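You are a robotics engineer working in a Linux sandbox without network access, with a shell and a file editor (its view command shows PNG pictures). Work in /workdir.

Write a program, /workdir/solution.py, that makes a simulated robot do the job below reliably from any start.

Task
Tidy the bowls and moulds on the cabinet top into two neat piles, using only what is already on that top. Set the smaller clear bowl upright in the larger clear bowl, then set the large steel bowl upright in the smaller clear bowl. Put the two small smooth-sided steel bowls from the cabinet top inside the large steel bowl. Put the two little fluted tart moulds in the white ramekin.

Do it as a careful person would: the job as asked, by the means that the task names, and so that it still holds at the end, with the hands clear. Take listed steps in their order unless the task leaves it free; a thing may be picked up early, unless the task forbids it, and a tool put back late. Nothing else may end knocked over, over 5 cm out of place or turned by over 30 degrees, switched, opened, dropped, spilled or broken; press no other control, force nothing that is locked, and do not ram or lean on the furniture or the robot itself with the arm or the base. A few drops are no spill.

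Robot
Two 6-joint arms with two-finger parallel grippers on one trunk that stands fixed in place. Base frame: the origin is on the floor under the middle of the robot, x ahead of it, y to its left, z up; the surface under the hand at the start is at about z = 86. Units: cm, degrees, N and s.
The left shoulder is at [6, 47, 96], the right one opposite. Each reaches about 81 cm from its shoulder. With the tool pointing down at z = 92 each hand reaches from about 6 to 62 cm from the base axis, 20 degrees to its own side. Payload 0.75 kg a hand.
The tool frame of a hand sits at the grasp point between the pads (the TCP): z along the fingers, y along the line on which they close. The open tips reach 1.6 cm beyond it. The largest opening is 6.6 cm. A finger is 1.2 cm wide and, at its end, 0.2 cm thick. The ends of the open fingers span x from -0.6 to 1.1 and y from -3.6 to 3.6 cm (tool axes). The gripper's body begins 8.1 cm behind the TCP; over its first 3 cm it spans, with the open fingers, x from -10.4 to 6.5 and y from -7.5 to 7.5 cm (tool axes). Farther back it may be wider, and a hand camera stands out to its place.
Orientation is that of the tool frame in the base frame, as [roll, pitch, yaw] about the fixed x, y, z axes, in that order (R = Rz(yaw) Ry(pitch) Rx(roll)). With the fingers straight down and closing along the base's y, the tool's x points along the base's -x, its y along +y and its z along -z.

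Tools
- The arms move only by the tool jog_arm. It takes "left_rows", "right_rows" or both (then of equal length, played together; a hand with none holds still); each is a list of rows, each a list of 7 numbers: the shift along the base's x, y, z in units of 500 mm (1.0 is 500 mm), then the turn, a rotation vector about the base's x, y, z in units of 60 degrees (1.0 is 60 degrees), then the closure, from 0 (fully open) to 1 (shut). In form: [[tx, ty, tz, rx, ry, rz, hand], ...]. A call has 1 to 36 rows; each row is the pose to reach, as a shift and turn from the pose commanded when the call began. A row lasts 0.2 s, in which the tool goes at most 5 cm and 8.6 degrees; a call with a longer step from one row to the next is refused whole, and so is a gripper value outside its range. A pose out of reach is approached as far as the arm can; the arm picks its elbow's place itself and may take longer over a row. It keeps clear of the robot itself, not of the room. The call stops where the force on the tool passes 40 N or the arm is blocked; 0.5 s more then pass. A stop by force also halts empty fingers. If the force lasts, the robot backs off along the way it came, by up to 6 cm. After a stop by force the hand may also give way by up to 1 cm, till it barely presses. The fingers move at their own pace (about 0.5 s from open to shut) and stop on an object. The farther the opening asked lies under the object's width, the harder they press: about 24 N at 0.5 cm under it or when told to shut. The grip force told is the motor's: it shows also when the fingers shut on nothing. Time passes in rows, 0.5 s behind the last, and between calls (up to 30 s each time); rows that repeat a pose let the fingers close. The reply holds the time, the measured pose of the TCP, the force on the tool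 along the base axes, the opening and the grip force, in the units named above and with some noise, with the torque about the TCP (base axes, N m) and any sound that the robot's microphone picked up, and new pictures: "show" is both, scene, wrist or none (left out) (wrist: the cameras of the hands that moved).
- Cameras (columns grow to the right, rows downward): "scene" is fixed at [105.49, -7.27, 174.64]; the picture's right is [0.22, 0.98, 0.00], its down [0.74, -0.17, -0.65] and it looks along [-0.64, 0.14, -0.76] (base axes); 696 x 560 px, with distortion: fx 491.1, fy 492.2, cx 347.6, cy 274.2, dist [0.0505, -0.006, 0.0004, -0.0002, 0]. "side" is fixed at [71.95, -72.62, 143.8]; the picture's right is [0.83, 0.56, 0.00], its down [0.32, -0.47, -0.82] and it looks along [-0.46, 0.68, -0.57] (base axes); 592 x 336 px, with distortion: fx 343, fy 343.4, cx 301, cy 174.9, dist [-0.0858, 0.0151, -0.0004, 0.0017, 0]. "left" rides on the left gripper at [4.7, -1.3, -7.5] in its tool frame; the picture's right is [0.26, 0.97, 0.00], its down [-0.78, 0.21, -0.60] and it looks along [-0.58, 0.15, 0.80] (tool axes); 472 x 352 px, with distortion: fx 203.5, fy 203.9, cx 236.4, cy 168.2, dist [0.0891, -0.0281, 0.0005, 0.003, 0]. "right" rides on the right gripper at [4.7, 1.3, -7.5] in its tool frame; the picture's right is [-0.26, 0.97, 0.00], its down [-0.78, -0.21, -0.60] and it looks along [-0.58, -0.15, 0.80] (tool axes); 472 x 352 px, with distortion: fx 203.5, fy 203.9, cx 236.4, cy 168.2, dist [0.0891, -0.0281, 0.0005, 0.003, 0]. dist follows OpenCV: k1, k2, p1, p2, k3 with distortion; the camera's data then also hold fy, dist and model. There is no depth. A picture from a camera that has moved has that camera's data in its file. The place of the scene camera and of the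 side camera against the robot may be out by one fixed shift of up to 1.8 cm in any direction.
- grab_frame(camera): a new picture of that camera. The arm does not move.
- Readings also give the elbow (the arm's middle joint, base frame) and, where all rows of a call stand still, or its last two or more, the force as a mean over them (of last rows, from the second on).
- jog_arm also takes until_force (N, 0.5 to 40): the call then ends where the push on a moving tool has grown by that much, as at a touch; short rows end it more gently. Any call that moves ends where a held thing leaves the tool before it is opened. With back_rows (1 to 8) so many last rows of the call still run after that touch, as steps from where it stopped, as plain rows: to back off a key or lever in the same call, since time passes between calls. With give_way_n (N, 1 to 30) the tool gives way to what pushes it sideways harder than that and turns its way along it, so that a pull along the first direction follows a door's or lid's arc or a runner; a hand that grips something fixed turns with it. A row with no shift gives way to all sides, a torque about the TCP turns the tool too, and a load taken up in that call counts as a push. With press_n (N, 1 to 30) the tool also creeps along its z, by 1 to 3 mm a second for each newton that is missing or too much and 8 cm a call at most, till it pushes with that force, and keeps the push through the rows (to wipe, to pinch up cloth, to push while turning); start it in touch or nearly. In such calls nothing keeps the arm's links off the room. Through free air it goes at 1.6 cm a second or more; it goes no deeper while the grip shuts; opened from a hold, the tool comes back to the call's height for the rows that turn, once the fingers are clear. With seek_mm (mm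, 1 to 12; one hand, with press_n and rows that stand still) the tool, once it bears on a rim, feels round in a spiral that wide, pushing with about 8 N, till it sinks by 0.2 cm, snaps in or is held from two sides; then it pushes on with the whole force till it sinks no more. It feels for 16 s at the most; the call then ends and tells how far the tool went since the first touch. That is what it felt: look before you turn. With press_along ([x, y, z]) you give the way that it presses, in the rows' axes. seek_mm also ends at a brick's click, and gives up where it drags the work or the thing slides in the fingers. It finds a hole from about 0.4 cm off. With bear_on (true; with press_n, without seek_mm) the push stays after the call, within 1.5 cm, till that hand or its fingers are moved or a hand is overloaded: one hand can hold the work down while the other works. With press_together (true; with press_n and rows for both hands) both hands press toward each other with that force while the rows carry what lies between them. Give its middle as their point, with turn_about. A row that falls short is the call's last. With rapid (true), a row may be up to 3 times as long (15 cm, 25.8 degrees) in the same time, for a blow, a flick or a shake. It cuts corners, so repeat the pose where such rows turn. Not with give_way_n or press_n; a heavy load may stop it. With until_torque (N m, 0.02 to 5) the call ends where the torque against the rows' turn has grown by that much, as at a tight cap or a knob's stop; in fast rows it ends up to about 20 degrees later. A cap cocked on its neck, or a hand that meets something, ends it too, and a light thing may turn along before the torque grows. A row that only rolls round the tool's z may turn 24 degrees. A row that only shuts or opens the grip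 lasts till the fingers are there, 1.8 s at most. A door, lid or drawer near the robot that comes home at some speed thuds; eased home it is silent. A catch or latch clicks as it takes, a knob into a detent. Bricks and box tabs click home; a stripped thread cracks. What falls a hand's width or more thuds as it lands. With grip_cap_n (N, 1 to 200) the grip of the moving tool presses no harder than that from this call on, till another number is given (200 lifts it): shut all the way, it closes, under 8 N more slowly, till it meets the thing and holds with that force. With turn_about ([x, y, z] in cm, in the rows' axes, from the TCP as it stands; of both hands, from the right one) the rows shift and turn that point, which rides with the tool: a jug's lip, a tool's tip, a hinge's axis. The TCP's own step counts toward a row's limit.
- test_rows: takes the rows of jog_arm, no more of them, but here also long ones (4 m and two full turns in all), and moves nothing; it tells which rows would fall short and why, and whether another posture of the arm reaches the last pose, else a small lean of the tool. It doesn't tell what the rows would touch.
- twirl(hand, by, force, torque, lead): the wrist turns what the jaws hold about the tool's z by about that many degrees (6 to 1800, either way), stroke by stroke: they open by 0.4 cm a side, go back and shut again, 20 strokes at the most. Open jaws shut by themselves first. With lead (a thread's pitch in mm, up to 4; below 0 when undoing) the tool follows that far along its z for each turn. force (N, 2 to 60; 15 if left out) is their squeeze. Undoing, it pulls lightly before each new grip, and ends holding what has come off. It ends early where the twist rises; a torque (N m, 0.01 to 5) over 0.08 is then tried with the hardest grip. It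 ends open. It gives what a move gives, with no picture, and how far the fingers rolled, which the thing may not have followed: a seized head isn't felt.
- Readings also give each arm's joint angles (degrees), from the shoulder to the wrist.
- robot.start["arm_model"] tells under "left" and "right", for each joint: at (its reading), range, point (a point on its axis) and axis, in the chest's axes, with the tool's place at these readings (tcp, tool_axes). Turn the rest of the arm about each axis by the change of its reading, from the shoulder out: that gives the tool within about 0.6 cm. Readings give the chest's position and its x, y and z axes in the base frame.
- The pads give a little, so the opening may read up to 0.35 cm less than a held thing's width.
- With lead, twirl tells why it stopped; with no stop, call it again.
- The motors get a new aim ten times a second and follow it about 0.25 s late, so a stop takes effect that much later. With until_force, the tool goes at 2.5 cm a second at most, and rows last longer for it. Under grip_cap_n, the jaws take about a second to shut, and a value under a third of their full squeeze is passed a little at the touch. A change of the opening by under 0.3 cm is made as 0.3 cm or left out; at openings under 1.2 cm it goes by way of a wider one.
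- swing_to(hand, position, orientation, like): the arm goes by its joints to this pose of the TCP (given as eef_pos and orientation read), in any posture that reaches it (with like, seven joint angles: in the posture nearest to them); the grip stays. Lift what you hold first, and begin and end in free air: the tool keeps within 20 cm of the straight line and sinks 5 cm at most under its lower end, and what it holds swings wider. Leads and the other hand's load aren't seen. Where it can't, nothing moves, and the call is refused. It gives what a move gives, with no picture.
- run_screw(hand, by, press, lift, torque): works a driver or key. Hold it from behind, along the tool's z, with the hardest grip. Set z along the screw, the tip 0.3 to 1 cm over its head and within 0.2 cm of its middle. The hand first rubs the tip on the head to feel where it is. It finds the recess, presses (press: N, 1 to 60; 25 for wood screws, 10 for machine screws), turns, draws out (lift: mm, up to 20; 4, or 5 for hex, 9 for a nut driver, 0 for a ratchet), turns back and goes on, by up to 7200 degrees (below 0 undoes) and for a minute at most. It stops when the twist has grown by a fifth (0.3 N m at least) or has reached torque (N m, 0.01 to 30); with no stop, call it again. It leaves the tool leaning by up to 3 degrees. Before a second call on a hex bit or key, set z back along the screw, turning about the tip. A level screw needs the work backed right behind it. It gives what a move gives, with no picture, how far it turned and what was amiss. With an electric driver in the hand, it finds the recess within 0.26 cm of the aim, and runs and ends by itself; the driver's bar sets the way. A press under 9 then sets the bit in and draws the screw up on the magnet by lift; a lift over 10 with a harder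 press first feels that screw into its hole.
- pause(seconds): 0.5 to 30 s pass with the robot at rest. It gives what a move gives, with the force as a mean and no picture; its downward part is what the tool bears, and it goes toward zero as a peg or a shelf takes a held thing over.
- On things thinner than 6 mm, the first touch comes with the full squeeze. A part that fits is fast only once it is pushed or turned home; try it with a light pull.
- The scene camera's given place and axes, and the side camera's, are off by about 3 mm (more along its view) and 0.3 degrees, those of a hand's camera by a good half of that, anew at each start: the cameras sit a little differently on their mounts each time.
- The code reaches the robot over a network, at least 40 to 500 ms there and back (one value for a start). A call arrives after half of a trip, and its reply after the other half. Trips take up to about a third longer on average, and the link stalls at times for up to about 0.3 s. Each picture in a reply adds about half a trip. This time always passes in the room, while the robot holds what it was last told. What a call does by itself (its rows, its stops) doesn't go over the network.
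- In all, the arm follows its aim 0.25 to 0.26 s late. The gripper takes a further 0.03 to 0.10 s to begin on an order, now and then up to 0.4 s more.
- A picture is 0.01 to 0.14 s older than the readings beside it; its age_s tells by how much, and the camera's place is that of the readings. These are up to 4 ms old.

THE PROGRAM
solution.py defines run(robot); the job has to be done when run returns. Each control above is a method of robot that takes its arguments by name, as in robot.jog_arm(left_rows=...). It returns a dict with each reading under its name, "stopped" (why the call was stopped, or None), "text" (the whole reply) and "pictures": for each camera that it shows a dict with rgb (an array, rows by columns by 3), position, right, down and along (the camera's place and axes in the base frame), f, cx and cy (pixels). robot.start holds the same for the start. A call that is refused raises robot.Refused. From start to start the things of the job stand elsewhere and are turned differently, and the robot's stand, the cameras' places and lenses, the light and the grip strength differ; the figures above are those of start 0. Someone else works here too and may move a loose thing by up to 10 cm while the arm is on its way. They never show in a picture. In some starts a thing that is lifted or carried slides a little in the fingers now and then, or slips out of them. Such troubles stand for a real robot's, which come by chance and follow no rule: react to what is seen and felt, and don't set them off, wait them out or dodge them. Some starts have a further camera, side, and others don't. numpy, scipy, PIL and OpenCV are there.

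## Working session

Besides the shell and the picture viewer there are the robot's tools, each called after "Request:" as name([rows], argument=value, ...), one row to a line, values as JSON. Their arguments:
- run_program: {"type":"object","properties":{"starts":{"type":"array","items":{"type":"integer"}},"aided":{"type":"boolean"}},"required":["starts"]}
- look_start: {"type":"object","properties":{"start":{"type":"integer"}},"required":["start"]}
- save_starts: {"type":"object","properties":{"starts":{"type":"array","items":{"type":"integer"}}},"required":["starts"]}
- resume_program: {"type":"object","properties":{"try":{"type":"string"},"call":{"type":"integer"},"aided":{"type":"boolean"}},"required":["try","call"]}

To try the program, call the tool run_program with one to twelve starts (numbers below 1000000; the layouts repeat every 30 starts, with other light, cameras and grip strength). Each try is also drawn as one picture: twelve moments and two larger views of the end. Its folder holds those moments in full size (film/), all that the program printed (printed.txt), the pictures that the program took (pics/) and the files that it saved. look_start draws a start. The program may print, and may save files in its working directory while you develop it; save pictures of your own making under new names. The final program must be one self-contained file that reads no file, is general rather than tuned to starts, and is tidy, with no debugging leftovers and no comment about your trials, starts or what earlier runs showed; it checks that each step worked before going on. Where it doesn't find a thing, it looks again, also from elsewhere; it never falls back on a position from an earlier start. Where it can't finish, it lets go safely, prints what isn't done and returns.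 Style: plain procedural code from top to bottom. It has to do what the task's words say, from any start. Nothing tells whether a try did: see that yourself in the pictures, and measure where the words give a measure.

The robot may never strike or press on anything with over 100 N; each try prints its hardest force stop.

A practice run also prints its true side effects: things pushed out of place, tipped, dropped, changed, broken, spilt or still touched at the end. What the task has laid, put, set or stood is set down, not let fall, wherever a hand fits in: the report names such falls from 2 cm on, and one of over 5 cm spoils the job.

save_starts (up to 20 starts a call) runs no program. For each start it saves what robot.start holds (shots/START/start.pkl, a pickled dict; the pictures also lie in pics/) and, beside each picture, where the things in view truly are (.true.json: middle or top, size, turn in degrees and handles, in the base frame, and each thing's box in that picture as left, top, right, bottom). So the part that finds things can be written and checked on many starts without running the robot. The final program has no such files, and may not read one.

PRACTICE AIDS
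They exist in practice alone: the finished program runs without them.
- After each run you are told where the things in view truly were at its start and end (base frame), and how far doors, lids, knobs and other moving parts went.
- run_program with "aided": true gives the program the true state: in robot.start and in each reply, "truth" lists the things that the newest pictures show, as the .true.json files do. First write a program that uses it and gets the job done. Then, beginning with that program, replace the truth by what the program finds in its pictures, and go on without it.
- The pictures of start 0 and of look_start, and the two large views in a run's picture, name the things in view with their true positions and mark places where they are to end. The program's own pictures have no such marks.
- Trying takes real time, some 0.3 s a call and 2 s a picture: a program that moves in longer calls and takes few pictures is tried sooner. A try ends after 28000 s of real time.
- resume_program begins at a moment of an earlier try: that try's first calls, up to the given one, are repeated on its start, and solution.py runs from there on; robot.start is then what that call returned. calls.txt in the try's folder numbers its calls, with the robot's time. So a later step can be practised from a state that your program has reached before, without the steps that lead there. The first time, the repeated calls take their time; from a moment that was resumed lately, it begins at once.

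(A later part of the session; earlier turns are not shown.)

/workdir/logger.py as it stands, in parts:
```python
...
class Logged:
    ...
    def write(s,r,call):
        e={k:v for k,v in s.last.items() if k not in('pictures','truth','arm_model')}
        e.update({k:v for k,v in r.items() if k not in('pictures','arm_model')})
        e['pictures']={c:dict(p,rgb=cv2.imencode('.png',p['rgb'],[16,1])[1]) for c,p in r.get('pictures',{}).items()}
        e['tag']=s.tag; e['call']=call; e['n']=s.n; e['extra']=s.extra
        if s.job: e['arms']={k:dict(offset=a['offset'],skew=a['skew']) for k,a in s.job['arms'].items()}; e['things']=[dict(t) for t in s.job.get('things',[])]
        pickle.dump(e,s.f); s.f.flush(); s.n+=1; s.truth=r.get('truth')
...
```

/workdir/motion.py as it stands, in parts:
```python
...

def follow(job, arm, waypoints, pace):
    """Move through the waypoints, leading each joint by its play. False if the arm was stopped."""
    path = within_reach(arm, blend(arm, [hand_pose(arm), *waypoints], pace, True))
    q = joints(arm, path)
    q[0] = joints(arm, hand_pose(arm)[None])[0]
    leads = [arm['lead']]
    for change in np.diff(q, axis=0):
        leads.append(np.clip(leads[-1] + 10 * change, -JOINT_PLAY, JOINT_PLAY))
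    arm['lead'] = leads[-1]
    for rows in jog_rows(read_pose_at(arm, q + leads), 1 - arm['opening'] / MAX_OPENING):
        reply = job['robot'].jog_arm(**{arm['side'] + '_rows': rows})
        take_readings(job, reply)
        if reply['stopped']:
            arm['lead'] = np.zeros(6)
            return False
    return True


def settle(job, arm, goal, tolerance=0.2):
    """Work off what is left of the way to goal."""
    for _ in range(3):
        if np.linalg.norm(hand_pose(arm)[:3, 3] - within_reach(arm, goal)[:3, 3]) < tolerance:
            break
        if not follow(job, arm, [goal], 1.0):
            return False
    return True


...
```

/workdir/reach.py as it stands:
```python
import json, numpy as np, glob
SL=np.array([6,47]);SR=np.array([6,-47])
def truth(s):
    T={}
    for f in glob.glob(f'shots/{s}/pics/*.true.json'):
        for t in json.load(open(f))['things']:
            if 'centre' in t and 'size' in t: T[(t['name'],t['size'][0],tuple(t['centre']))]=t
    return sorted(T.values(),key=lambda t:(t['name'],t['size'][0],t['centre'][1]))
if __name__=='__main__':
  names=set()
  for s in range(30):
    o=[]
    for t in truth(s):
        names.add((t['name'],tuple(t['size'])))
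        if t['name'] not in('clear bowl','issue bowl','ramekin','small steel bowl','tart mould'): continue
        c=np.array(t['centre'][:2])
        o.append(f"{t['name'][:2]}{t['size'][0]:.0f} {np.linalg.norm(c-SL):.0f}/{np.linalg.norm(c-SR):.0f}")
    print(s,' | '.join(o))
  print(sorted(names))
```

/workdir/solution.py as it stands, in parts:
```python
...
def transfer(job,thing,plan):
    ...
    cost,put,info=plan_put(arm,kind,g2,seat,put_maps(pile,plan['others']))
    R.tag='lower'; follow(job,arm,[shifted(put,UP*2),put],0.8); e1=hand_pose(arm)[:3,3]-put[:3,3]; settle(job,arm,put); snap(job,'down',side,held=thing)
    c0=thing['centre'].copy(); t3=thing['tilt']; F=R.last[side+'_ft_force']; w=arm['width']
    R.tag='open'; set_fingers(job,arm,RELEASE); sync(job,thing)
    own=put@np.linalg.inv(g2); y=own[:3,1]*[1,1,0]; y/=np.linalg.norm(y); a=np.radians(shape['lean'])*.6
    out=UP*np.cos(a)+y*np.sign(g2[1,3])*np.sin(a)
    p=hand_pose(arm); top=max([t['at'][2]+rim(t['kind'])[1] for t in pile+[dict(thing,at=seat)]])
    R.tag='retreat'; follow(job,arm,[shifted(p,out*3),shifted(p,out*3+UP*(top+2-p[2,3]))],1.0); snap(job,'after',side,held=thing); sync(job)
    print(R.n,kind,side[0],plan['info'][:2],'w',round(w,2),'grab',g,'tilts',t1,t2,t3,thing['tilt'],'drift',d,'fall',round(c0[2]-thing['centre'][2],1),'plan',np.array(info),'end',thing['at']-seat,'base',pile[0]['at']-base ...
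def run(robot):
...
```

```bash
cd /workdir && python3 - <<'EOF'
s=open('motion.py').read()
s=s.replace("def follow(job, arm, waypoints, pace):","def follow(job, arm, waypoints, pace, gain=6):")
s=s.replace("leads[-1] + 10 * change","leads[-1] + gain * change")
s=s.replace("if not follow(job, arm, [goal], 1.0):","if not follow(job, arm, [goal], 1.0, 0.7):")
open('motion.py','w').write(s)
s=open('solution.py').read()
s=s.replace("plan['info'][:2]","np.array(plan['info'][:2])")
open('solution.py','w').write(s)
EOF
python3 /tmp/fake.py 21 2>&1 | cut -c1-100 | tail -4
```

```text
232 mould r [ 0 -1] w 0.2 grab [ 0. -0.] tilts 0 0 0 0 drift [ 0.  0. -0.] fall 0.0 plan [  1.3   0.
268 mould r [ 0 -1] w 0.2 grab [-0.  0.] tilts 0 0 0 0 drift [ 0. -0.  0.] fall 0.0 plan [  0.3  -0.
END 353.60000000000014 [('big', '[63.6 -7.6 90. ] t0'), ('mid', '[64.  -7.8 91.3] t0'), ('steel', '[
3.5623135566711426
```

Request:
run_program(starts=[0,2,3,5,9,10,13,15,21,26], aided=true)

```text
start 0: the program ran to its end; ended at 496 s after 367 calls; force stops 0; side effects: none; picture: runs/006_start0/film.png
truly, at the start (base frame, cm): clear bowl middle [54.0, 13.0, 89.4], turned 90.0 degrees; glass bowl top [53.0, -7.0, 86.4], turned 90.0 degrees; issue bowl middle [52.9, -29.1, 89.0], turned 111.0 degrees; glass bowl top [54.0, 13.0, 86.4], turned 90.0 degrees; small steel bowl middle [38.5, 11.9, 87.7], turned -70.0 degrees; store bowl top [52.9, -29.1, 86.4], turned 111.0 degrees; small steel bowl middle [38.5, 26.1, 87.7], turned -171.0 degrees; tart mould middle [33.5, -7.1, 87.4], turned 136.0 degrees; ramekin top [34.1, -20.4, 86.4], turned 107.0 degrees; tart mould middle [34.5, -37.7, 87.4], turned 106.0 degrees; ramekin middle [34.0, -20.2, 88.5], turned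 107.0 degrees; clear bowl middle [53.0, -7.0, 90.0], turned 90.0 degrees; baking cabinet drawer five middle [44.9, -9.0, 71.1], slid to 0.0 (shut 0.0, open 36.8)
truly, at the end (base frame, cm): clear bowl middle [52.9, -7.2, 89.8], turned 97.0 degrees; glass bowl top [52.8, -6.9, 86.4], turned 90.0 degrees; issue bowl middle [52.7, -7.6, 89.8], turned 146.0 degrees; glass bowl top [52.9, -7.2, 86.8], turned 97.0 degrees; small steel bowl middle [52.7, -7.6, 88.9], turned -63.0 degrees; store bowl top [52.7, -7.6, 87.2], turned 146.0 degrees; small steel bowl middle [38.4, 18.9, 87.7], turned 178.0 degrees; tart mould middle [34.0, -19.7, 87.8], turned -15.0 degrees; tart mould middle [34.0, -19.7, 89.5], turned 147.0 degrees; clear bowl middle [52.8, -6.9, 90.0], turned 90.0 degrees; baking cabinet drawer one middle [44.9, 33.0, 71.1], slid to 0.0 (shut 0.0, open 36.8); baking cabinet drawer five middle [44.9, -9.0, 71.1], slid to 0.0 (shut 0.0, open 36.8); ramekin middle [34.0, -19.6, 88.5], turned 104.0 degrees; tea towel middle [57.1, -59.9, 86.1], its own corners [[74.8, -80.7, 86.1], [71.7, -38.5, 86.1], [40.1, -39.8, 86.1], [43.2, -82.0, 86.2]], 100% lying open; baking cabinet drawer nine middle [44.9, -51.0, 71.1], slid to 0.0 (shut 0.0, open 36.8)
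truly, parts that move: baking cabinet drawer five slides from 0 (shut) to 368 (open) mm: 0 at the start, 0 to 0 on the way, 0 at the end; baking cabinet drawer nine slides from 0 (shut) to 368 (open) mm: 0 at the start, 0 to 0 on the way, 0 at the end; baking cabinet drawer six slides from 0 (shut) to 368 (open) mm: 0 at the start, 0 to 0 on the way, 0 at the end; baking cabinet drawer two slides from 0 (shut) to 368 (open) mm: 0 at the start, 0 to 0 on the way, 0 at the end; baking cabinet drawer one slides from 0 (shut) to 368 (open) mm: 0 at the start, 0 to 0 on the way, 0 at the end
36 mid l [-28   1] w 0.5 grab [-0.2  0.4] tilts 2 13 10 0 drift [-0.1 -0.4  0.3] fall 0.7 plan [ 0.4 -0.2 -5.3 -4.3] end [ 0.  -0.2  0. ] base [-0.2  0.1  0. ] e [0.2 0.  0.7] [-0.1  0.2  0.8] F [-5.3, 7.6, 2.5]
65 steel r [ 0 -1] w 0.22 grab [-1.   1.5] tilts 4 5 3 0 drift [ 0.3 -0.   0.6] fall 0.2 plan [0. 0. 0. 0.] end [ 0.1 -0.1 -0. ] base [0. 0. 0.] e [-0.  -0.2  0.1] [ 0.1 -0.1 -0.1] F [14.0, 12.2, 4.2]
97 cup r [-28  -1] w 0.55 grab [-0.2  0.1] tilts 10 12 13 0 drift [ 0.2 -0.   0.1] fall 0.6 plan [ 0.4  0.1 -8.   0.6] end [-0.4 -0.3  0. ] base [0. 0. 0.] e [ 0.1 -0.2  0.2] [-0.3  0.4  0. ] F [-12.6, -10.2, 0.8]
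161 cup l [40  1] w 0.24 grab [0.1 0.3] tilts 9 11 10 0 drift [-0.  -0.1  0.5] fall 0.5 plan [ 0.8  0.1 -8.5  3.2] end [-10.8  29.   -1.9] base [0. 0. 0.] e [-0.8 -4.6  4.1] [-10.9  23.1  -2.7] F [-23.5, 18.3, 4.0]
212 cup l [40  1] w 0.22 grab [ 0.3 -0.1] tilts 4 8 8 0 drift [-0.1 -0.1  0.3] fall 0.8 plan [ 0.6 -0.  -4.7  2.4] end [-11.6  27.2  -1.9] base [0. 0. 0.] e [ 0.1 -0.3  0.5] [-12.1  21.4  -0.9] F [7.5, -4.7, -1.2]
261 cup l [40  1] w 0.82 grab [ 0.4 -0.5] tilts 0 4 3 0 drift [-0.2 -0.3  0.4] fall 0.5 plan [ 0.5 -0.  -6.4  1.6] end [-13.2  26.8  -1.9] base [0. 0. 0.] e [-0.1 -0.1  0.4] [-13.2  21.1  -1.6] F [8.2, -7.0, -1.4]
311 cup l [40  1] w 0.22 grab [ 0.5 -0.5] tilts 5 12 10 0 drift [ 0.4 -0.2  0.7] fall 0.5 plan [ 0.6 -0.  -6.8  0.5] end [-14.3  26.5  -1.9] base [0. 0. 0.] e [ 0.  -0.3  0.5] [-13.3  20.1  -2.3] F [25.7, -18.6, 8.6]
337 mould r [ 0 -1] w 0.17 grab [-0.3  0. ] tilts 3 18 22 0 drift [-0.2  0.  -0.1] fall 0.6 plan [  0.6   0.  -22.7   3.3] end [-0.1  0.1  0. ] base [-0.1  0.2  0. ] e [-0.  -0.   0.1] [-0.1 -0.1  0.1] F [0.0, 1.9, 7.4]
365 mould r [ 0 -1] w 0.29 grab [ 0.4 -0.3] tilts 3 19 9 7 drift [0.  0.  0.1] fall 0.0 plan [  0.8  -0.1 -17.5   1.5] end [0.1 0.4 0.8] base [0.1 0.4 0. ] e [ 0.  -0.2  0.1] [0.  0.  0.6] F [-1.8, 0.2, 15.3]
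END 495.2 [('big', '[52.8 -6.9 90. ] t0'), ('mid', '[52.9 -7.2 89.8] t0'), ('steel', '[52.7 -7.6 89.8] t0'), ('ram', '[ 34.  -19.6  88.5] t0'), ('cup', '[52.7 -7.6 88.9] t0'), ('cup', '[38.4 18.9 87.7] t0'), ('mould', '[ 34.  -19.7  87.8] t0'), ('mould', '[ 34.  -19.7  89.5] t7')]

start 2: the program ran to its end; ended at 397 s after 287 calls; force stops 9, the hardest at 40 N; side effects: none; picture: runs/006_start2/film.png
truly, at the start (base frame, cm): clear bowl middle [62.3, 38.2, 89.4], turned 25.0 degrees; glass bowl top [64.9, 10.3, 86.4], turned 155.0 degrees; issue bowl middle [59.2, -14.6, 89.0], turned -1.0 degrees; glass bowl top [62.3, 38.2, 86.4], turned 25.0 degrees; small steel bowl middle [32.4, 22.0, 87.7], turned -75.0 degrees; store bowl top [59.2, -14.6, 86.4], turned -1.0 degrees; small steel bowl middle [37.2, 37.2, 87.7], turned 116.0 degrees; tart mould middle [43.6, 8.3, 87.4], turned -74.0 degrees; ramekin top [38.3, -7.4, 86.4], turned 66.0 degrees; tart mould middle [45.4, -19.2, 87.4], turned -170.0 degrees; ramekin middle [38.4, -7.2, 88.5], turned 66.0 degrees; clear bowl middle [64.9, 10.3, 90.0], turned 155.0 degrees; baking cabinet drawer one middle [44.9, 48.0, 71.1], slid to 0.0 (shut 0.0, open 36.8)
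truly, at the end (base frame, cm): clear bowl middle [64.4, 10.8, 89.8], turned 26.0 degrees; glass bowl top [64.2, 10.9, 86.4], turned 161.0 degrees; issue bowl middle [64.4, 10.4, 89.8], turned 32.0 degrees; glass bowl top [64.4, 10.8, 86.8], turned 26.0 degrees; small steel bowl middle [64.3, 10.1, 88.9], turned -99.0 degrees; store bowl top [64.4, 10.4, 87.2], turned 32.0 degrees; small steel bowl middle [64.6, 10.1, 92.1], turned -17.0 degrees; tart mould middle [37.8, -7.2, 89.3], turned -120.0 degrees; ramekin top [37.8, -7.3, 86.4], turned 60.0 degrees; tart mould middle [37.8, -7.2, 87.8], turned 177.0 degrees; tea towel middle [57.1, -44.9, 86.1], its own corners [[74.8, -65.7, 86.1], [71.7, -23.4, 86.1], [40.1, -24.7, 86.1], [43.2, -67.0, 86.2]], 100% lying open
truly, parts that move: baking cabinet drawer one slides from 0 (shut) to 368 (open) mm: 0 at the start, 0 to 0 on the way, 0 at the end; baking cabinet drawer five slides from 0 (shut) to 368 (open) mm: 0 at the start, 0 to 0 on the way, 0 at the end; baking cabinet drawer two slides from 0 (shut) to 368 (open) mm: 0 at the start, 0 to 0 on the way, 0 at the end; baking cabinet drawer six slides from 0 (shut) to 368 (open) mm: 0 at the start, 0 to 0 on the way, 0 at the end; baking cabinet drawer nine slides from 0 (shut) to 368 (open) mm: 0 at the start, 0 to 0 on the way, 0 at the end
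 the force on the tool passed its limit at 40 N (the readings are from after the stop); the commanded pose is now the measured one
110 lower STOP stopped in row 3 (left hand): the force on the tool passed its limit at 40 N (the readings are from after the stop); the commanded pose is now the measured one
115 cup l [28  1] w 0.18 grab [ 0.2 -0.3] tilts 4 18 16 0 drift [-0.4 -0.4 -0.1] fall 0.9 plan [ 0.4  0.4 -7.7  3.4] end [ 0.  -0.2  0. ] base [0. 0. 0.] e [-0.2 -0.1 -0.1] [-0.8  0.5  3.2] F [11.5, -8.5, 2.6]
129 entry MOVED cup [37.2 37.2 87.7] [38.3, 27.4, 87.7] 0
154 carry STOP stopped in row 9 (left hand): the force on the tool passed its limit at 40 N (the readings are from after the stop); the commanded pose is now the measured one
161 lower STOP stopped in row 2 (left hand): the force on the tool passed its limit at 40 N (the readings are from after the stop); the commanded pose is now the measured one
166 cup l [28  1] w 0.21 grab [0.2 0.3] tilts 3 11 11 0 drift [ 0.5 -0.2 -0.6] fall 3.7 plan [ 1.  -0.  -9.6  8.8] end [-18.3  16.6  -1.9] base [0. 0. 0.] e [-0.2 -0.2 -0.3] [-17.7   9.7   0.3] F [10.2, -6.0, 1.3]
188 carry STOP stopped in row 4 (left hand): the force on the tool passed its limit at 40 N (the readings are from after the stop); the commanded pose is now the measured one
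194 lower STOP stopped in row 4 (left hand): the force on the tool passed its limit at 40 N (the readings are from after the stop); the commanded pose is now the measured one
199 cup l [28  1] w 0.78 grab [0.7 0.1] tilts 5 16 4 2 drift [-0.2 -0.4  0.3] fall 0.0 plan [ 0.6 -0.  -3.7  1.6] end [ 0.2 -0.2  2.3] base [ 0.  -0.1  0. ] e [ 0.1 -0.1  0.5] [0.4 0.3 1.6] F [11.8, -8.2, 5.4]
233 mould r [ 0 -1] w 0.15 grab [-0.4 -1.1] tilts 4 28 26 0 drift [-0.1  0.  -0.3] fall 0.7 plan [  0.6   0.  -22.1  -5.1] end [ 0.  -0.2  0. ] base [ 0.  -0.2  0. ] e [ 0.  -0.   1.1] [-0.1 -0.   0.8] F [-15.4, -17.4, -1.9]
251 MISS mould 0.0 18.4
285 mould l [0 1] w 0.54 grab [-0.2 -0.1] tilts 5 6 2 21 drift [ 0.1 -0.1  0.1] fall -1.0 plan [ 1.4  0.6 -0.3 -1.3] end [-0.3  0.   1.6] base [-0.5  0.3  0. ] e [-0.   0.4  0.1] [ 0.  -0.   0.8] F [7.1, -12.9, 11.0]
287 survey MOVED mould [38.1 -7.4 91.2] [37.8, -7.2, 89.3] 10
END 397.2 [('big', '[64.2 10.9 90. ] t0'), ('mid', '[64.4 10.8 89.8] t0'), ('steel', '[64.4 10.4 89.8] t0'), ('ram', '[37.9 -7.1 88.5] t0'), ('cup', '[64.3 10.1 88.9] t0'), ('cup', '[64.6 10.1 92.1] t2'), ('mould', '[37.8 -7.2 89.3] t10'), ('mould', '[37.8 -7.2 87.8] t0')]

start 3: the program ran to its end; ended at 278 s after 187 calls; force stops 3, the hardest at 40 N; side effects: none; picture: runs/006_start3/film.png
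truly, at the start (base frame, cm): clear bowl middle [56.4, 24.5, 89.4], turned -45.0 degrees; glass bowl top [54.7, -4.6, 86.4], turned -98.0 degrees; issue bowl middle [57.9, -25.1, 89.0], turned -89.0 degrees; glass bowl top [56.4, 24.5, 86.4], turned -45.0 degrees; small steel bowl middle [34.1, 14.3, 87.7], turned 145.0 degrees; store bowl top [57.9, -25.1, 86.4], turned -89.0 degrees; small steel bowl middle [37.4, 28.8, 87.7], turned -118.0 degrees; tart mould middle [36.4, -0.7, 87.4], turned 73.0 degrees; ramekin top [32.8, -12.3, 86.4], turned -82.0 degrees; tart mould middle [34.5, -33.1, 87.4], turned 145.0 degrees; ramekin middle [32.8, -12.5, 88.5], turned -82.0 degrees; clear bowl middle [54.7, -4.6, 90.0], turned -98.0 degrees; baking cabinet drawer five middle [44.9, -4.0, 71.1], slid to 0.0 (shut 0.0, open 36.8)
truly, at the end (base frame, cm): clear bowl middle [53.7, -4.3, 89.8], turned -66.0 degrees; issue bowl middle [53.3, -4.0, 89.8], turned -76.0 degrees; small steel bowl middle [53.3, -3.8, 88.9], turned 128.0 degrees; small steel bowl middle [53.4, -4.3, 91.9], turned -122.0 degrees; tart mould middle [33.3, -13.1, 87.8], turned -91.0 degrees; tart mould middle [33.2, -13.1, 89.6], turned 166.0 degrees; ramekin middle [33.2, -13.2, 88.5], turned -87.0 degrees; tea towel middle [57.1, -54.9, 86.1], its own corners [[74.8, -75.7, 86.1], [71.7, -33.5, 86.1], [40.1, -34.8, 86.1], [43.2, -77.0, 86.2]], 100% lying open; baking cabinet drawer nine middle [44.9, -46.0, 71.1], slid to 0.0 (shut 0.0, open 36.8)
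truly, parts that move: baking cabinet drawer five slides from 0 (shut) to 368 (open) mm: 0 at the start, 0 to 0 on the way, 0 at the end; baking cabinet drawer nine slides from 0 (shut) to 368 (open) mm: 0 at the start, 0 to 0 on the way, 0 at the end; baking cabinet drawer six slides from 0 (shut) to 368 (open) mm: 0 at the start, 0 to 0 on the way, 0 at the end; baking cabinet drawer two slides from 0 (shut) to 368 (open) mm: 0 at the start, 0 to 0 on the way, 0 at the end; baking cabinet drawer one slides from 0 (shut) to 368 (open) mm: 0 at the start, 0 to 0 on the way, 0 at the end; baking cabinet drawer ten slides from 0 (shut) to 368 (open) mm: 0 at the start, 0 to 0 on the way, 0 at the end
24 carry STOP stopped in row 3 (left hand): the force on the tool passed its limit at 40 N (the readings are from after the stop); the commanded pose is now the measured one
27 lower STOP stopped in row 5 (left hand): the force on the tool passed its limit at 40 N (the readings are from after the stop); the commanded pose is now the measured one
34 mid l [-28   1] w 0.27 grab [-0.6 -1.4] tilts 1 8 6 0 drift [ 0.5  0.2 -0. ] fall 0.7 plan [ 0.5  0.  -6.6 -2.5] end [-1.   0.3  0. ] base [-0.6  0.3  0. ] e [-0.3  0.2  0.2] [0.1 0.2 1.1] F [24.5, -25.8, 5.6]
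68 steel r [ 0 -1] w 0.21 grab [-0.4 -0.9] tilts 3 3 0 0 drift [0.  0.1 0. ] fall 0.0 plan [0. 0. 0. 0.] end [-0.1  0.3 -0. ] base [-0.1  0.   0. ] e [-0.2 -0.   0.2] [ 0.1 -0.2  0.3] F [-16.3, -15.5, 0.5]
96 cup r [-28  -1] w 0.24 grab [-0.8  1. ] tilts 7 11 11 0 drift [0.3 0.1 0.2] fall 0.6 plan [ 0.5  0.4 -9.8  0.5] end [0.1 0.  0. ] base [0. 0. 0.] e [-0.  -0.  -0.3] [-0.2 -0.   0.1] F [-19.2, -13.2, -0.7]
121 lower STOP stopped in row 7 (left hand): the force on the tool passed its limit at 40 N (the readings are from after the stop); the commanded pose is now the measured one
129 cup l [-28   1] w 0.42 grab [-0.6 -0.6] tilts 1 11 25 22 drift [0.6 0.3 0. ] fall 0.0 plan [ 0.8  0.1 -6.4 -8.7] end [-0.3 -0.3  0.4] base [0.1 0.  0. ] e [0.3 0.  0.7] [-0.2  0.1  2.7] F [2.8, -3.0, 22.0]
155 mould r [ 0 -1] w 0.15 grab [ 0.  -0.5] tilts 1 23 21 0 drift [0.6 0.  0.1] fall 1.0 plan [  1.   -0.1 -19.8  -3.9] end [0.4 0.  0. ] base [0.3 0.  0. ] e [ 0.   0.  -0.1] [-0.  -0.2 -0.1] F [-9.6, -12.0, -1.0]
185 mould r [ 0 -1] w 0.57 grab [-0.1  0.1] tilts 1 16 10 11 drift [-0.3  0.1  0. ] fall -0.1 plan [  0.8   0.1 -14.1   1.9] end [ 0.  -0.6  0.6] base [ 0.1 -0.7  0. ] e [-0.1  0.   0.1] [-0.1 -0.1  0.5] F [1.5, 7.2, 22.1]
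END 277.5 [('big', '[54.1 -4.3 90. ] t0'), ('mid', '[53.7 -4.3 89.8] t0'), ('steel', '[53.3 -4.  89.8] t0'), ('ram', '[ 33.2 -13.2  88.5] t0'), ('cup', '[53.3 -3.8 88.9] t0'), ('cup', '[53.4 -4.3 91.9] t22'), ('mould', '[ 33.3 -13.1  87.8] t0'), ('mould', '[ 33.2 -13.1  89.6] t11')]

start 5: the program ran to its end; ended at 292 s after 178 calls; force stops 2, the hardest at 40 N; side effects: none; picture: runs/006_start5/film.png
truly, at the start (base frame, cm): clear bowl middle [64.5, 16.9, 89.4], turned -168.0 degrees; glass bowl top [59.9, -4.9, 86.4], turned 91.0 degrees; issue bowl middle [62.5, -26.1, 89.0], turned 176.0 degrees; glass bowl top [64.5, 16.9, 86.4], turned -168.0 degrees; small steel bowl middle [32.7, 3.1, 87.7], turned 6.0 degrees; store bowl top [62.5, -26.1, 86.4], turned 176.0 degrees; small steel bowl middle [38.4, 14.9, 87.7], turned 104.0 degrees; tart mould middle [32.7, -9.3, 87.4], turned -106.0 degrees; ramekin top [49.0, -24.5, 86.4], turned 74.0 degrees; tart mould middle [37.7, -34.1, 87.4], turned 111.0 degrees; ramekin middle [49.1, -24.3, 88.5], turned 74.0 degrees; clear bowl middle [59.9, -4.9, 90.0], turned 91.0 degrees; baking cabinet drawer five middle [44.9, -9.0, 71.1], slid to 0.0 (shut 0.0, open 36.8)
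truly, at the end (base frame, cm): clear bowl middle [58.0, -4.5, 89.8], turned 155.0 degrees; glass bowl top [57.8, -4.4, 86.4], turned 97.0 degrees; issue bowl middle [57.9, -4.9, 89.8], turned -121.0 degrees; glass bowl top [58.0, -4.5, 86.8], turned 155.0 degrees; small steel bowl middle [58.2, -5.1, 88.9], turned -20.0 degrees; small steel bowl middle [58.4, -4.8, 91.8], turned 109.0 degrees; tart mould middle [48.4, -24.5, 89.3], turned -139.0 degrees; ramekin top [48.4, -24.4, 86.4], turned 76.0 degrees; ramekin middle [48.4, -24.2, 88.5], turned 76.0 degrees; tea towel middle [57.1, -59.9, 86.1], its own corners [[74.8, -80.7, 86.1], [71.7, -38.5, 86.1], [40.1, -39.8, 86.1], [43.2, -82.0, 86.2]], 100% lying open; baking cabinet drawer nine middle [44.9, -51.0, 71.1], slid to 0.0 (shut 0.0, open 36.8)
truly, parts that move: baking cabinet drawer five slides from 0 (shut) to 368 (open) mm: 0 at the start, 0 to 0 on the way, 0 at the end; baking cabinet drawer nine slides from 0 (shut) to 368 (open) mm: 0 at the start, 0 to 0 on the way, 0 at the end; baking cabinet drawer one slides from 0 (shut) to 368 (open) mm: 0 at the start, 0 to 0 on the way, 0 at the end; baking cabinet drawer two slides from 0 (shut) to 368 (open) mm: 0 at the start, 0 to 0 on the way, 0 at the end; baking cabinet drawer six slides from 0 (shut) to 368 (open) mm: 0 at the start, 0 to 0 on the way, 0 at the end
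24 carry STOP stopped in row 3 (left hand): the force on the tool passed its limit at 40 N (the readings are from after the stop); the commanded pose is now the measured one
27 lower STOP stopped in row 16 (left hand): the force on the tool passed its limit at 40 N (the readings are from after the stop); the commanded pose is now the measured one
32 mid l [40  1] w 0.22 grab [ 0.2 -0.3] tilts 8 16 7 0 drift [-1.1 -0.8  0.9] fall 0.5 plan [0.1 0.2 0.2 0.9] end [ 0.  -0.4  0. ] base [ 0.1 -0.4  0. ] e [-0.4 -0.1  0.2] [ 0.  -0.1 -0.1] F [-16.4, 16.5, -4.3]
63 steel r [15 -1] w 0.22 grab [-0.5  0.3] tilts 1 8 9 0 drift [ 0.1 -0.3  0.2] fall 0.7 plan [ 0.3  0.2 -0.9  5.7] end [ 0.4  0.2 -0. ] base [0. 0. 0.] e [ 0.2 -0.2  0.2] [ 0.1 -0.2  0. ] F [16.1, 13.7, 3.6]
70 hover MOVED big [60.  -5.3 90. ] [58.0, -4.6, 90.0] 0
70 hover MOVED mid [60.  -5.3 89.8] [58.2, -4.6, 89.8] 0
70 hover MOVED steel [60.3 -5.1 89.8] [58.5, -4.4, 89.8] 0
88 cup r [-28  -1] w 0.22 grab [-0.8  1.1] tilts 6 11 8 0 drift [ 0.1  0.5 -0.4] fall 1.2 plan [ 1.2 -0.7 -1.4 -0.4] end [-1.8  0.2  0. ] base [0. 0. 0.] e [ 0.  -0.1  0.1] [-0.2 -0.1  0. ] F [-26.7, -19.8, -4.5]
121 cup r [28 -1] w 0.26 grab [-0.6  1.1] tilts 2 14 6 33 drift [ 0.2  0.3 -0.3] fall 0.2 plan [ 0.8  0.2 -8.   5. ] end [-0.1  0.1 -0.2] base [0. 0. 0.] e [ 0.2 -0.3 -0.3] [-0.   0.1  1.2] F [-8.5, -6.8, 15.4]
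148 mould r [ 0 -1] w 0.18 grab [0.4 0.2] tilts 4 17 26 0 drift [-0.7 -0.5 -0.4] fall 1.2 plan [  1.1   0.  -28.4   4.3] end [-0.2 -0.2  0. ] base [-0.3  0.1  0. ] e [-0.  -0.1 -0.1] [0.  0.1 0.2] F [4.4, 3.5, 6.3]
176 mould r [ 0 -1] w 0.18 grab [-0.2  0.2] tilts 4 22 12 10 drift [0.5 0.3 0.1] fall 0.0 plan [  0.9   0.  -16.    0. ] end [-0.5  0.   0.3] base [-0.4  0.   0. ] e [0.1 0.1 0.5] [-0.1  0.3  0.3] F [-4.5, -0.4, 6.7]
END 291.4 [('big', '[57.8 -4.4 90. ] t0'), ('mid', '[58.  -4.5 89.8] t0'), ('steel', '[57.9 -4.9 89.8] t0'), ('ram', '[ 48.4 -24.2  88.5] t0'), ('cup', '[58.2 -5.1 88.9] t0'), ('cup', '[58.4 -4.8 91.8] t33'), ('mould', '[ 48.4 -24.5  89.3] t10'), ('mould', '[ 48.4 -24.5  87.8] t0')]

start 9: the program ran to its end; ended at 296 s after 183 calls; force stops 0; side effects: none; picture: runs/006_start9/film.png
truly, at the start (base frame, cm): clear bowl middle [64.5, 20.7, 89.4], turned 137.0 degrees; glass bowl top [53.0, -7.0, 86.4], turned 90.0 degrees; issue bowl middle [49.9, -27.8, 89.0], turned 4.0 degrees; glass bowl top [64.5, 20.7, 86.4], turned 137.0 degrees; small steel bowl middle [37.7, 3.4, 87.7], turned -178.0 degrees; store bowl top [49.9, -27.8, 86.4], turned 4.0 degrees; small steel bowl middle [44.7, 15.2, 87.7], turned -63.0 degrees; tart mould middle [32.4, -6.1, 87.4], turned -46.0 degrees; ramekin top [32.9, -21.4, 86.4], turned -160.0 degrees; tart mould middle [33.9, -35.7, 87.4], turned -44.0 degrees; ramekin middle [32.7, -21.5, 88.5], turned -160.0 degrees; clear bowl middle [53.0, -7.0, 90.0], turned 90.0 degrees; baking cabinet drawer five middle [44.9, -9.0, 71.1], slid to 0.0 (shut 0.0, open 36.8)
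truly, at the end (base frame, cm): clear bowl middle [52.7, -6.2, 89.8], turned 115.0 degrees; issue bowl middle [52.6, -5.8, 89.8], turned 22.0 degrees; small steel bowl middle [52.4, -6.0, 88.9], turned -158.0 degrees; small steel bowl middle [52.6, -6.2, 92.0], turned -121.0 degrees; tart mould middle [31.8, -21.4, 89.3], turned -38.0 degrees; ramekin top [31.8, -21.5, 86.4], turned -167.0 degrees; tart mould middle [31.8, -21.4, 87.8], turned 151.0 degrees; ramekin middle [31.6, -21.6, 88.5], turned -167.0 degrees; tea towel middle [57.1, -59.9, 86.1], its own corners [[74.8, -80.7, 86.1], [71.7, -38.5, 86.1], [40.1, -39.8, 86.1], [43.2, -82.0, 86.2]], 100% lying open; baking cabinet drawer nine middle [44.9, -51.0, 71.1], slid to 0.0 (shut 0.0, open 36.8)
truly, parts that move: baking cabinet drawer five slides from 0 (shut) to 368 (open) mm: 0 at the start, 0 to 0 on the way, 0 at the end; baking cabinet drawer nine slides from 0 (shut) to 368 (open) mm: 0 at the start, 0 to 0 on the way, 0 at the end; baking cabinet drawer six slides from 0 (shut) to 368 (open) mm: 0 at the start, 0 to 0 on the way, 0 at the end; baking cabinet drawer one slides from 0 (shut) to 368 (open) mm: 0 at the start, 0 to 0 on the way, 0 at the end; baking cabinet drawer two slides from 0 (shut) to 368 (open) mm: 0 at the start, 0 to 0 on the way, 0 at the end
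29 mid l [-28   1] w 0.33 grab [ 0.  -1.1] tilts 2 8 7 0 drift [-0.2 -0.2  0.3] fall 0.9 plan [ 0.6  0.3 -8.3 -3.9] end [-0.2  0.8  0. ] base [-0.2  0.6  0. ] e [-0.1  0.1  0. ] [-0.1  0.2  1. ] F [-16.7, 19.8, 0.6]
59 steel r [ 0 -1] w 0.2 grab [-0.1 -0.8] tilts 4 2 3 0 drift [0.1 0.2 0.1] fall 0.2 plan [0. 0. 0. 0.] end [ 0.1 -0.1 -0. ] base [0. 0. 0.] e [0.  0.1 0.4] [ 0.  -0.4  0.2] F [-18.3, -18.2, -4.0]
89 cup r [ 0 -1] w 0.16 grab [-0.6  0.3] tilts 1 3 3 0 drift [0.1 0.2 0.1] fall 0.2 plan [ 0.1  0.2 -1.   0.4] end [-0.3 -0.1  0. ] base [0. 0. 0.] e [ 0.2 -0.2  0. ] [-0.  -0.1  0.2] F [14.7, 11.9, 5.5]
117 cup l [28  1] w 0.25 grab [-0.2  0.2] tilts 3 13 12 16 drift [ 0.5  0.2 -0. ] fall -0.1 plan [ 1.6  0.1 -4.5  7.3] end [0.  0.2 1.2] base [0. 0. 0.] e [-0.2 -0.  -0. ] [0.1 0.2 0.9] F [-11.8, 15.8, 7.4]
126 entry MOVED mould [ 33.9 -35.7  87.4] [34.3, -32.7, 87.4] 0
152 mould r [ 0 -1] w 0.53 grab [-0.1  0. ] tilts 2 21 23 0 drift [-0.5  0.2 -0. ] fall 0.8 plan [  0.8  -0.  -22.8   3.9] end [-0.2  0.5  0. ] base [-0.4  0.4  0. ] e [-0.   0.  -0.1] [-0.  -0.4  0.2] F [-9.6, -10.9, -2.3]
181 mould r [ 0 -1] w 0.25 grab [-0.6 -0.1] tilts 5 21 13 7 drift [ 0.5 -0.1 -0.1] fall 0.2 plan [  0.9  -0.1 -19.5  -0.2] end [-0.7 -0.4  0.7] base [-0.7 -0.5  0. ] e [0.3 0.1 0.1] [0.2 0.1 0.4] F [0.1, -0.6, 11.0]
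END 294.9 [('big', '[52.8 -6.4 90. ] t0'), ('mid', '[52.7 -6.2 89.8] t0'), ('steel', '[52.6 -5.8 89.8] t0'), ('ram', '[ 31.6 -21.6  88.5] t0'), ('cup', '[52.4 -6.  88.9] t0'), ('cup', '[52.6 -6.2 92. ] t16'), ('mould', '[ 31.8 -21.4  89.3] t7'), ('mould', '[ 31.8 -21.4  87.8] t0')]

start 10: the program ran to its end; ended at 271 s after 190 calls; force stops 5, the hardest at 40 N; side effects: none; picture: runs/006_start10/film.png
truly, at the start (base frame, cm): clear bowl middle [63.6, 26.3, 89.4], turned -20.0 degrees; glass bowl top [58.0, 3.0, 86.4], turned 90.0 degrees; issue bowl middle [64.5, -18.2, 89.0], turned -33.0 degrees; glass bowl top [63.6, 26.3, 86.4], turned -20.0 degrees; small steel bowl middle [37.9, 13.1, 87.7], turned 57.0 degrees; store bowl top [64.5, -18.2, 86.4], turned -33.0 degrees; small steel bowl middle [41.9, 35.7, 87.7], turned 101.0 degrees; tart mould middle [39.2, 2.1, 87.4], turned -82.0 degrees; ramekin top [41.0, -10.0, 86.4], turned 90.0 degrees; tart mould middle [46.1, -19.6, 87.4], turned -57.0 degrees; ramekin middle [41.0, -9.8, 88.5], turned 90.0 degrees; clear bowl middle [58.0, 3.0, 90.0], turned 90.0 degrees
truly, at the end (base frame, cm): clear bowl middle [57.2, 2.0, 89.8], turned -33.0 degrees; issue bowl middle [57.0, 2.3, 89.8], turned 16.0 degrees; small steel bowl middle [57.2, 2.6, 88.9], turned 72.0 degrees; small steel bowl middle [57.2, 2.3, 92.1], turned -3.0 degrees; tart mould middle [39.5, 3.7, 88.4], turned -67.0 degrees; ramekin top [40.5, -10.7, 86.4], turned 86.0 degrees; tart mould middle [40.4, -10.6, 87.8], turned -34.0 degrees
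truly, parts that move: baking cabinet drawer five slides from 0 (shut) to 368 (open) mm: 0 at the start, 0 to 0 on the way, 0 at the end; baking cabinet drawer six slides from 0 (shut) to 368 (open) mm: 0 at the start, 0 to 0 on the way, 0 at the end; baking cabinet drawer one slides from 0 (shut) to 368 (open) mm: 0 at the start, 0 to 0 on the way, 0 at the end; baking cabinet drawer two slides from 0 (shut) to 368 (open) mm: 0 at the start, 0 to 0 on the way, 0 at the end
26 lower STOP stopped in row 10 (left hand): the force on the tool passed its limit at 40 N (the readings are from after the stop); the commanded pose is now the measured one
32 mid l [-15   1] w 0.21 grab [-0.9  0. ] tilts 3 3 3 0 drift [0.1 0.1 0. ] fall 0.3 plan [ 0.1  0.7 -0.8 -0.4] end [0.1 0.2 0. ] base [-0.1  0.2  0. ] e [-0.   0.3  0.1] [-0.   0.1  1.1] F [-7.7, 6.6, -0.3]
64 steel r [28 -1] w 0.59 grab [ 0.  -1.2] tilts 9 9 8 0 drift [-0.7  0.6 -0.4] fall 0.7 plan [ 0.4 -0.3  5.6  5.1] end [-0.7 -0.9 -0. ] base [-0.3 -1.4  0. ] e [-0.2  0.1  0. ] [-0.1  0.   0.6] F [-3.7, -3.8, 6.4]
83 carry STOP stopped in row 4 (left hand): the force on the tool passed its limit at 40 N (the readings are from after the stop); the commanded pose is now the measured one
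86 lower STOP stopped in row 7 (left hand): the force on the tool passed its limit at 40 N (the readings are from after the stop); the commanded pose is now the measured one
94 cup l [-28   1] w 0.19 grab [ 0.  -0.6] tilts 1 10 6 0 drift [0.5 0.1 0.8] fall 0.9 plan [ 0.2  0.2 -4.2 -0.2] end [-0.3  0.2  0. ] base [0. 0. 0.] e [ 0.3  0.1 -0.2] [0.  0.1 0.4] F [11.2, -9.2, 4.3]
113 carry STOP stopped in row 3 (left hand): the force on the tool passed its limit at 40 N (the readings are from after the stop); the commanded pose is now the measured one
119 lower STOP stopped in row 4 (left hand): the force on the tool passed its limit at 40 N (the readings are from after the stop); the commanded pose is now the measured one
124 cup l [-28   1] w 0.53 grab [0.3 0.4] tilts 3 9 1 3 drift [0.3 0.  0.1] fall 0.0 plan [ 1.1 -0.  -0.5 -2. ] end [ 0.1 -0.2  2.2] base [0. 0. 0.] e [-0.2 -0.1 -0.1] [ 0.1 -0.1  1.2] F [-13.9, 11.3, -4.2]
152 mould r [ 0 -1] w 0.15 grab [-0.3 -0.5] tilts 3 22 19 0 drift [-0.   0.1 -0.2] fall 0.7 plan [  0.4   0.  -15.6  -0.3] end [-0.6 -0.8  0. ] base [-0.5 -0.7  0. ] e [-0.3  0.2  0. ] [ 0.2 -0.2  0.3] F [-8.1, -12.1, 9.4]
167 MISS mould 0.0 24.3
184 close STOP stopped in row 2 (right hand): the held thing left the tool; the commanded pose is now the measured one
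186 MISS mould 0.0 22.3
TIPPED mould [39.5  3.7 88.4] t67
END 270.3 [('big', '[57.1  2.3 90. ] t0'), ('mid', '[57.2  2.  89.8] t0'), ('steel', '[57.   2.3 89.8] t0'), ('ram', '[ 40.5 -10.5  88.5] t0'), ('cup', '[57.2  2.6 88.9] t0'), ('cup', '[57.2  2.3 92.1] t3'), ('mould', '[39.5  3.7 88.4] t67'), ('mould', '[ 40.4 -10.6  87.8] t0')]

start 13: the program ran to its end; ended at 348 s after 188 calls; force stops 1, the hardest at 40 N; side effects: none; picture: runs/006_start13/film.png
truly, at the start (base frame, cm): clear bowl middle [68.9, 24.0, 89.4], turned -59.0 degrees; glass bowl top [57.5, 0.9, 86.4], turned -90.0 degrees; issue bowl middle [54.4, -19.2, 89.0], turned -7.0 degrees; glass bowl top [68.9, 24.0, 86.4], turned -59.0 degrees; small steel bowl middle [40.1, 19.3, 87.7], turned 119.0 degrees; store bowl top [54.4, -19.2, 86.4], turned -7.0 degrees; small steel bowl middle [38.8, 33.6, 87.7], turned 85.0 degrees; tart mould middle [41.2, 7.9, 87.4], turned -75.0 degrees; ramekin top [39.2, -11.3, 86.4], turned -152.0 degrees; tart mould middle [37.8, -29.4, 87.4], turned 3.0 degrees; ramekin middle [39.0, -11.4, 88.5], turned -152.0 degrees; clear bowl middle [57.5, 0.9, 90.0], turned -90.0 degrees
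truly, at the end (base frame, cm): clear bowl middle [57.6, 1.2, 89.8], turned -80.0 degrees; glass bowl top [57.5, 0.9, 86.4], turned -85.0 degrees; issue bowl middle [57.5, 1.6, 89.8], turned -5.0 degrees; glass bowl top [57.6, 1.2, 86.8], turned -80.0 degrees; small steel bowl middle [57.5, 1.8, 88.9], turned 139.0 degrees; store bowl top [57.5, 1.6, 87.2], turned -5.0 degrees; small steel bowl middle [57.8, 1.8, 91.8], turned 90.0 degrees; tart mould middle [38.0, -12.8, 89.3], turned -70.0 degrees; ramekin middle [37.9, -13.1, 88.5], turned -151.0 degrees
truly, parts that move: baking cabinet drawer five slides from 0 (shut) to 368 (open) mm: 0 at the start, 0 to 0 on the way, 0 at the end; baking cabinet drawer one slides from 0 (shut) to 368 (open) mm: 0 at the start, 0 to 0 on the way, 0 at the end; baking cabinet drawer two slides from 0 (shut) to 368 (open) mm: 0 at the start, 0 to 0 on the way, 0 at the end; baking cabinet drawer six slides from 0 (shut) to 368 (open) mm: 0 at the start, 0 to 0 on the way, 0 at the end; baking cabinet drawer nine slides from 0 (shut) to 368 (open) mm: 0 at the start, 0 to 0 on the way, 0 at the end
34 mid l [-15   1] w 0.2 grab [-0.6 -1.6] tilts 3 6 3 0 drift [-0.3 -0.2  0.2] fall 0.2 plan [ 0.1  0.6 -1.  -0.3] end [0.2 0.2 0. ] base [-0.1  0.   0. ] e [0.1 0.2 0. ] [-0.4 -0.2  0. ] F [1.0, -0.9, 4.6]
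57 lower STOP stopped in row 7 (right hand): the force on the tool passed its limit at 40 N (the readings are from after the stop); the commanded pose is now the measured one
65 steel r [-28  -1] w 0.53 grab [-0.7  0.7] tilts 3 4 3 0 drift [0.7 0.  0.6] fall 0.8 plan [ 0.1  0.   1.7 -1.2] end [-0.1 -0.2 -0. ] base [0. 0. 0.] e [ 0.1 -0.3  0.2] [-0.3  0.1 -0.5] F [-14.6, -15.6, -7.9]
99 cup l [-28   1] w 0.15 grab [ 0.  -0.8] tilts 1 15 10 0 drift [ 0.  -0.5  0.2] fall 0.7 plan [ 0.5  0.4 -7.4 -3.7] end [0.1 0.3 0. ] base [0. 0. 0.] e [ 0.1 -0.1  0.5] [-0.1  0.1  0.3] F [3.6, -3.1, 5.0]
129 cup l [-28   1] w 0.22 grab [ 0.2 -0.3] tilts 2 12 15 21 drift [-0.3 -0.4 -0. ] fall 0.1 plan [  0.8   0.  -10.4  -7.6] end [0.1 0.6 0.4] base [0.1 0.  0. ] e [-0.   0.2  0.1] [-0.2 -0.1  1.5] F [3.7, -8.5, 24.0]
157 mould r [ 0 -1] w 0.15 grab [ 0.6 -0.2] tilts 2 28 20 0 drift [0.9 0.  0.3] fall 0.6 plan [  0.6   0.  -19.8  -2.3] end [0.  0.2 0. ] base [-0.2  0.   0. ] e [ 0.2 -0.2  0.1] [-0.  -0.3  0.1] F [-11.5, -14.2, -0.8]
186 after MOVED ram [ 38.6 -11.5  88.7] [38.1, -12.9, 91.9] 9
186 after MOVED mould [ 38.8 -11.2  88. ] [38.4, -12.5, 92.6] 20
186 mould r [ 0 -1] w 0.55 grab [-0.1 -0.1] tilts 2 19 14 9 drift [ 0.3 -0.   0.2] fall -1.7 plan [  0.6  -0.2 -18.2   0.3] end [-0.8 -1.6  2.2] base [-0.7 -1.5  2.6] e [-0.3  0.   0.1] [-0.1 -0.   0.4] F [-11.1, -8.0, 14.7]
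188 survey MOVED ram [ 38.1 -12.9  91.9] [37.9, -13.1, 88.5] 0
188 survey MOVED mould [ 38.2 -12.8  91.1] [38.0, -12.8, 89.3] 12
188 survey MOVED mould [ 38.4 -12.5  92.6] [38.0, -12.8, 87.8] 0
END 346.2 [('big', '[57.5  0.9 90. ] t0'), ('mid', '[57.6  1.2 89.8] t0'), ('steel', '[57.5  1.6 89.8] t0'), ('ram', '[ 37.9 -13.1  88.5] t0'), ('cup', '[57.5  1.8 88.9] t0'), ('cup', '[57.8  1.8 91.8] t21'), ('mould', '[ 38.  -12.8  89.3] t12'), ('mould', '[ 38.  -12.8  87.8] t0')]

start 15: the program ran to its end; ended at 521 s after 362 calls; force stops 0; side effects: none; picture: runs/006_start15/film.png
truly, at the start (base frame, cm): clear bowl middle [71.8, 20.7, 89.4], turned 10.0 degrees; glass bowl top [58.0, -2.0, 86.4], turned 90.0 degrees; issue bowl middle [65.4, -21.9, 89.0], turned 177.0 degrees; glass bowl top [71.8, 20.7, 86.4], turned 10.0 degrees; small steel bowl middle [39.1, 7.4, 87.7], turned 88.0 degrees; store bowl top [65.4, -21.9, 86.4], turned 177.0 degrees; small steel bowl middle [37.7, 29.9, 87.7], turned -150.0 degrees; tart mould middle [42.1, -3.9, 87.4], turned 48.0 degrees; ramekin top [49.5, -24.5, 86.4], turned -43.0 degrees; tart mould middle [37.6, -28.1, 87.4], turned -118.0 degrees; ramekin middle [49.7, -24.6, 88.5], turned -43.0 degrees; clear bowl middle [58.0, -2.0, 90.0], turned 90.0 degrees
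truly, at the end (base frame, cm): clear bowl middle [57.9, -2.3, 89.8], turned -13.0 degrees; glass bowl top [58.0, -1.9, 86.4], turned 86.0 degrees; issue bowl middle [57.9, -2.6, 89.8], turned 171.0 degrees; glass bowl top [57.9, -2.3, 86.8], turned -13.0 degrees; small steel bowl middle [58.2, -2.6, 88.9], turned 14.0 degrees; store bowl top [57.9, -2.6, 87.2], turned 171.0 degrees; small steel bowl middle [42.2, 21.0, 87.7], turned 171.0 degrees; tart mould middle [49.3, -24.5, 89.6], turned 28.0 degrees; ramekin top [49.4, -24.5, 86.4], turned -41.0 degrees; clear bowl middle [58.0, -1.9, 90.0], turned 86.0 degrees; ramekin middle [49.6, -24.6, 88.5], turned -41.0 degrees
truly, parts that move: baking cabinet drawer five slides from 0 (shut) to 368 (open) mm: 0 at the start, 0 to 0 on the way, 0 at the end; baking cabinet drawer one slides from 0 (shut) to 368 (open) mm: 0 at the start, 0 to 0 on the way, 0 at the end; baking cabinet drawer six slides from 0 (shut) to 368 (open) mm: 0 at the start, 0 to 0 on the way, 0 at the end; baking cabinet drawer two slides from 0 (shut) to 368 (open) mm: 0 at the start, 0 to 0 on the way, 0 at the end; baking cabinet drawer ten slides from 0 (shut) to 368 (open) mm: 0 at the start, 0 to 0 on the way, 0 at the end
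31 mid l [-28   1] w 0.43 grab [-0.2 -0.3] tilts 0 10 10 0 drift [-0.3 -0.3  0.2] fall 0.7 plan [ 0.6 -0.  -8.  -4.6] end [0.4 0.  0. ] base [0.1 0.2 0. ] e [-0.2 -0.1 -0.1] [0.1 0.1 1.7] F [-26.6, 22.6, -3.2]
64 steel r [-28  -1] w 0.62 grab [-0.5  0.7] tilts 2 6 4 0 drift [ 0.4 -0.1  0.2] fall 0.6 plan [0.  0.6 0.3 0.1] end [-0.3 -0.3 -0. ] base [-0.1 -0.1  0. ] e [ 0.1 -0.3  0.2] [-0.2  0.1  0.2] F [2.9, 3.0, 5.5]
94 cup r [-28  -1] w 0.17 grab [-0.2 -0.5] tilts 3 9 9 0 drift [-0.1 -0.1 -0.1] fall 0.5 plan [ 0.5  0.4 -7.8 -3.6] end [ 0.1 -0.3  0. ] base [0. 0. 0.] e [ 0.  -0.1  0.1] [-0.2  0.1 -0.3] F [-27.0, -21.9, -4.3]
158 cup l [40  1] w 0.2 grab [0.5 0.4] tilts 11 12 11 1 drift [-0.1  0.1  0.8] fall 0.5 plan [  0.9  -0.  -10.1   0.9] end [-15.2  26.9  -2. ] base [0. 0. 0.] e [ 1.1 -5.1  3.1] [-14.4  20.8  -2.1] F [-23.8, 14.5, 0.3]
208 cup l [40  1] w 0.18 grab [0.6 0. ] tilts 3 5 4 0 drift [-0.1  0.   0.6] fall 0.5 plan [ 0.6 -0.  -7.5  2.8] end [-15.   25.2  -1.9] base [0. 0. 0.] e [-0.1 -0.3  0.2] [-14.2  19.7  -1.8] F [23.1, -11.4, 1.6]
257 cup l [40  1] w 0.78 grab [ 0.7 -0.6] tilts 2 4 6 0 drift [-0.2 -0.1  0.6] fall 0.9 plan [ 0.9  0.  -7.1  6.6] end [-15.3  24.1  -1.9] base [0. 0. 0.] e [-0.1 -0.3  0.7] [-14.3  18.6  -1.6] F [-5.3, 3.4, -3.7]
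307 cup l [40  1] w 0.59 grab [ 0.6 -0.5] tilts 1 6 7 0 drift [-0.2 -0.2  0.6] fall 1.2 plan [ 0.6  0.  -8.2  4.2] end [-16.   23.6  -1.9] base [0. 0. 0.] e [-0.1 -0.3  0.6] [-15.5  18.   -0.9] F [-14.5, 9.8, -5.5]
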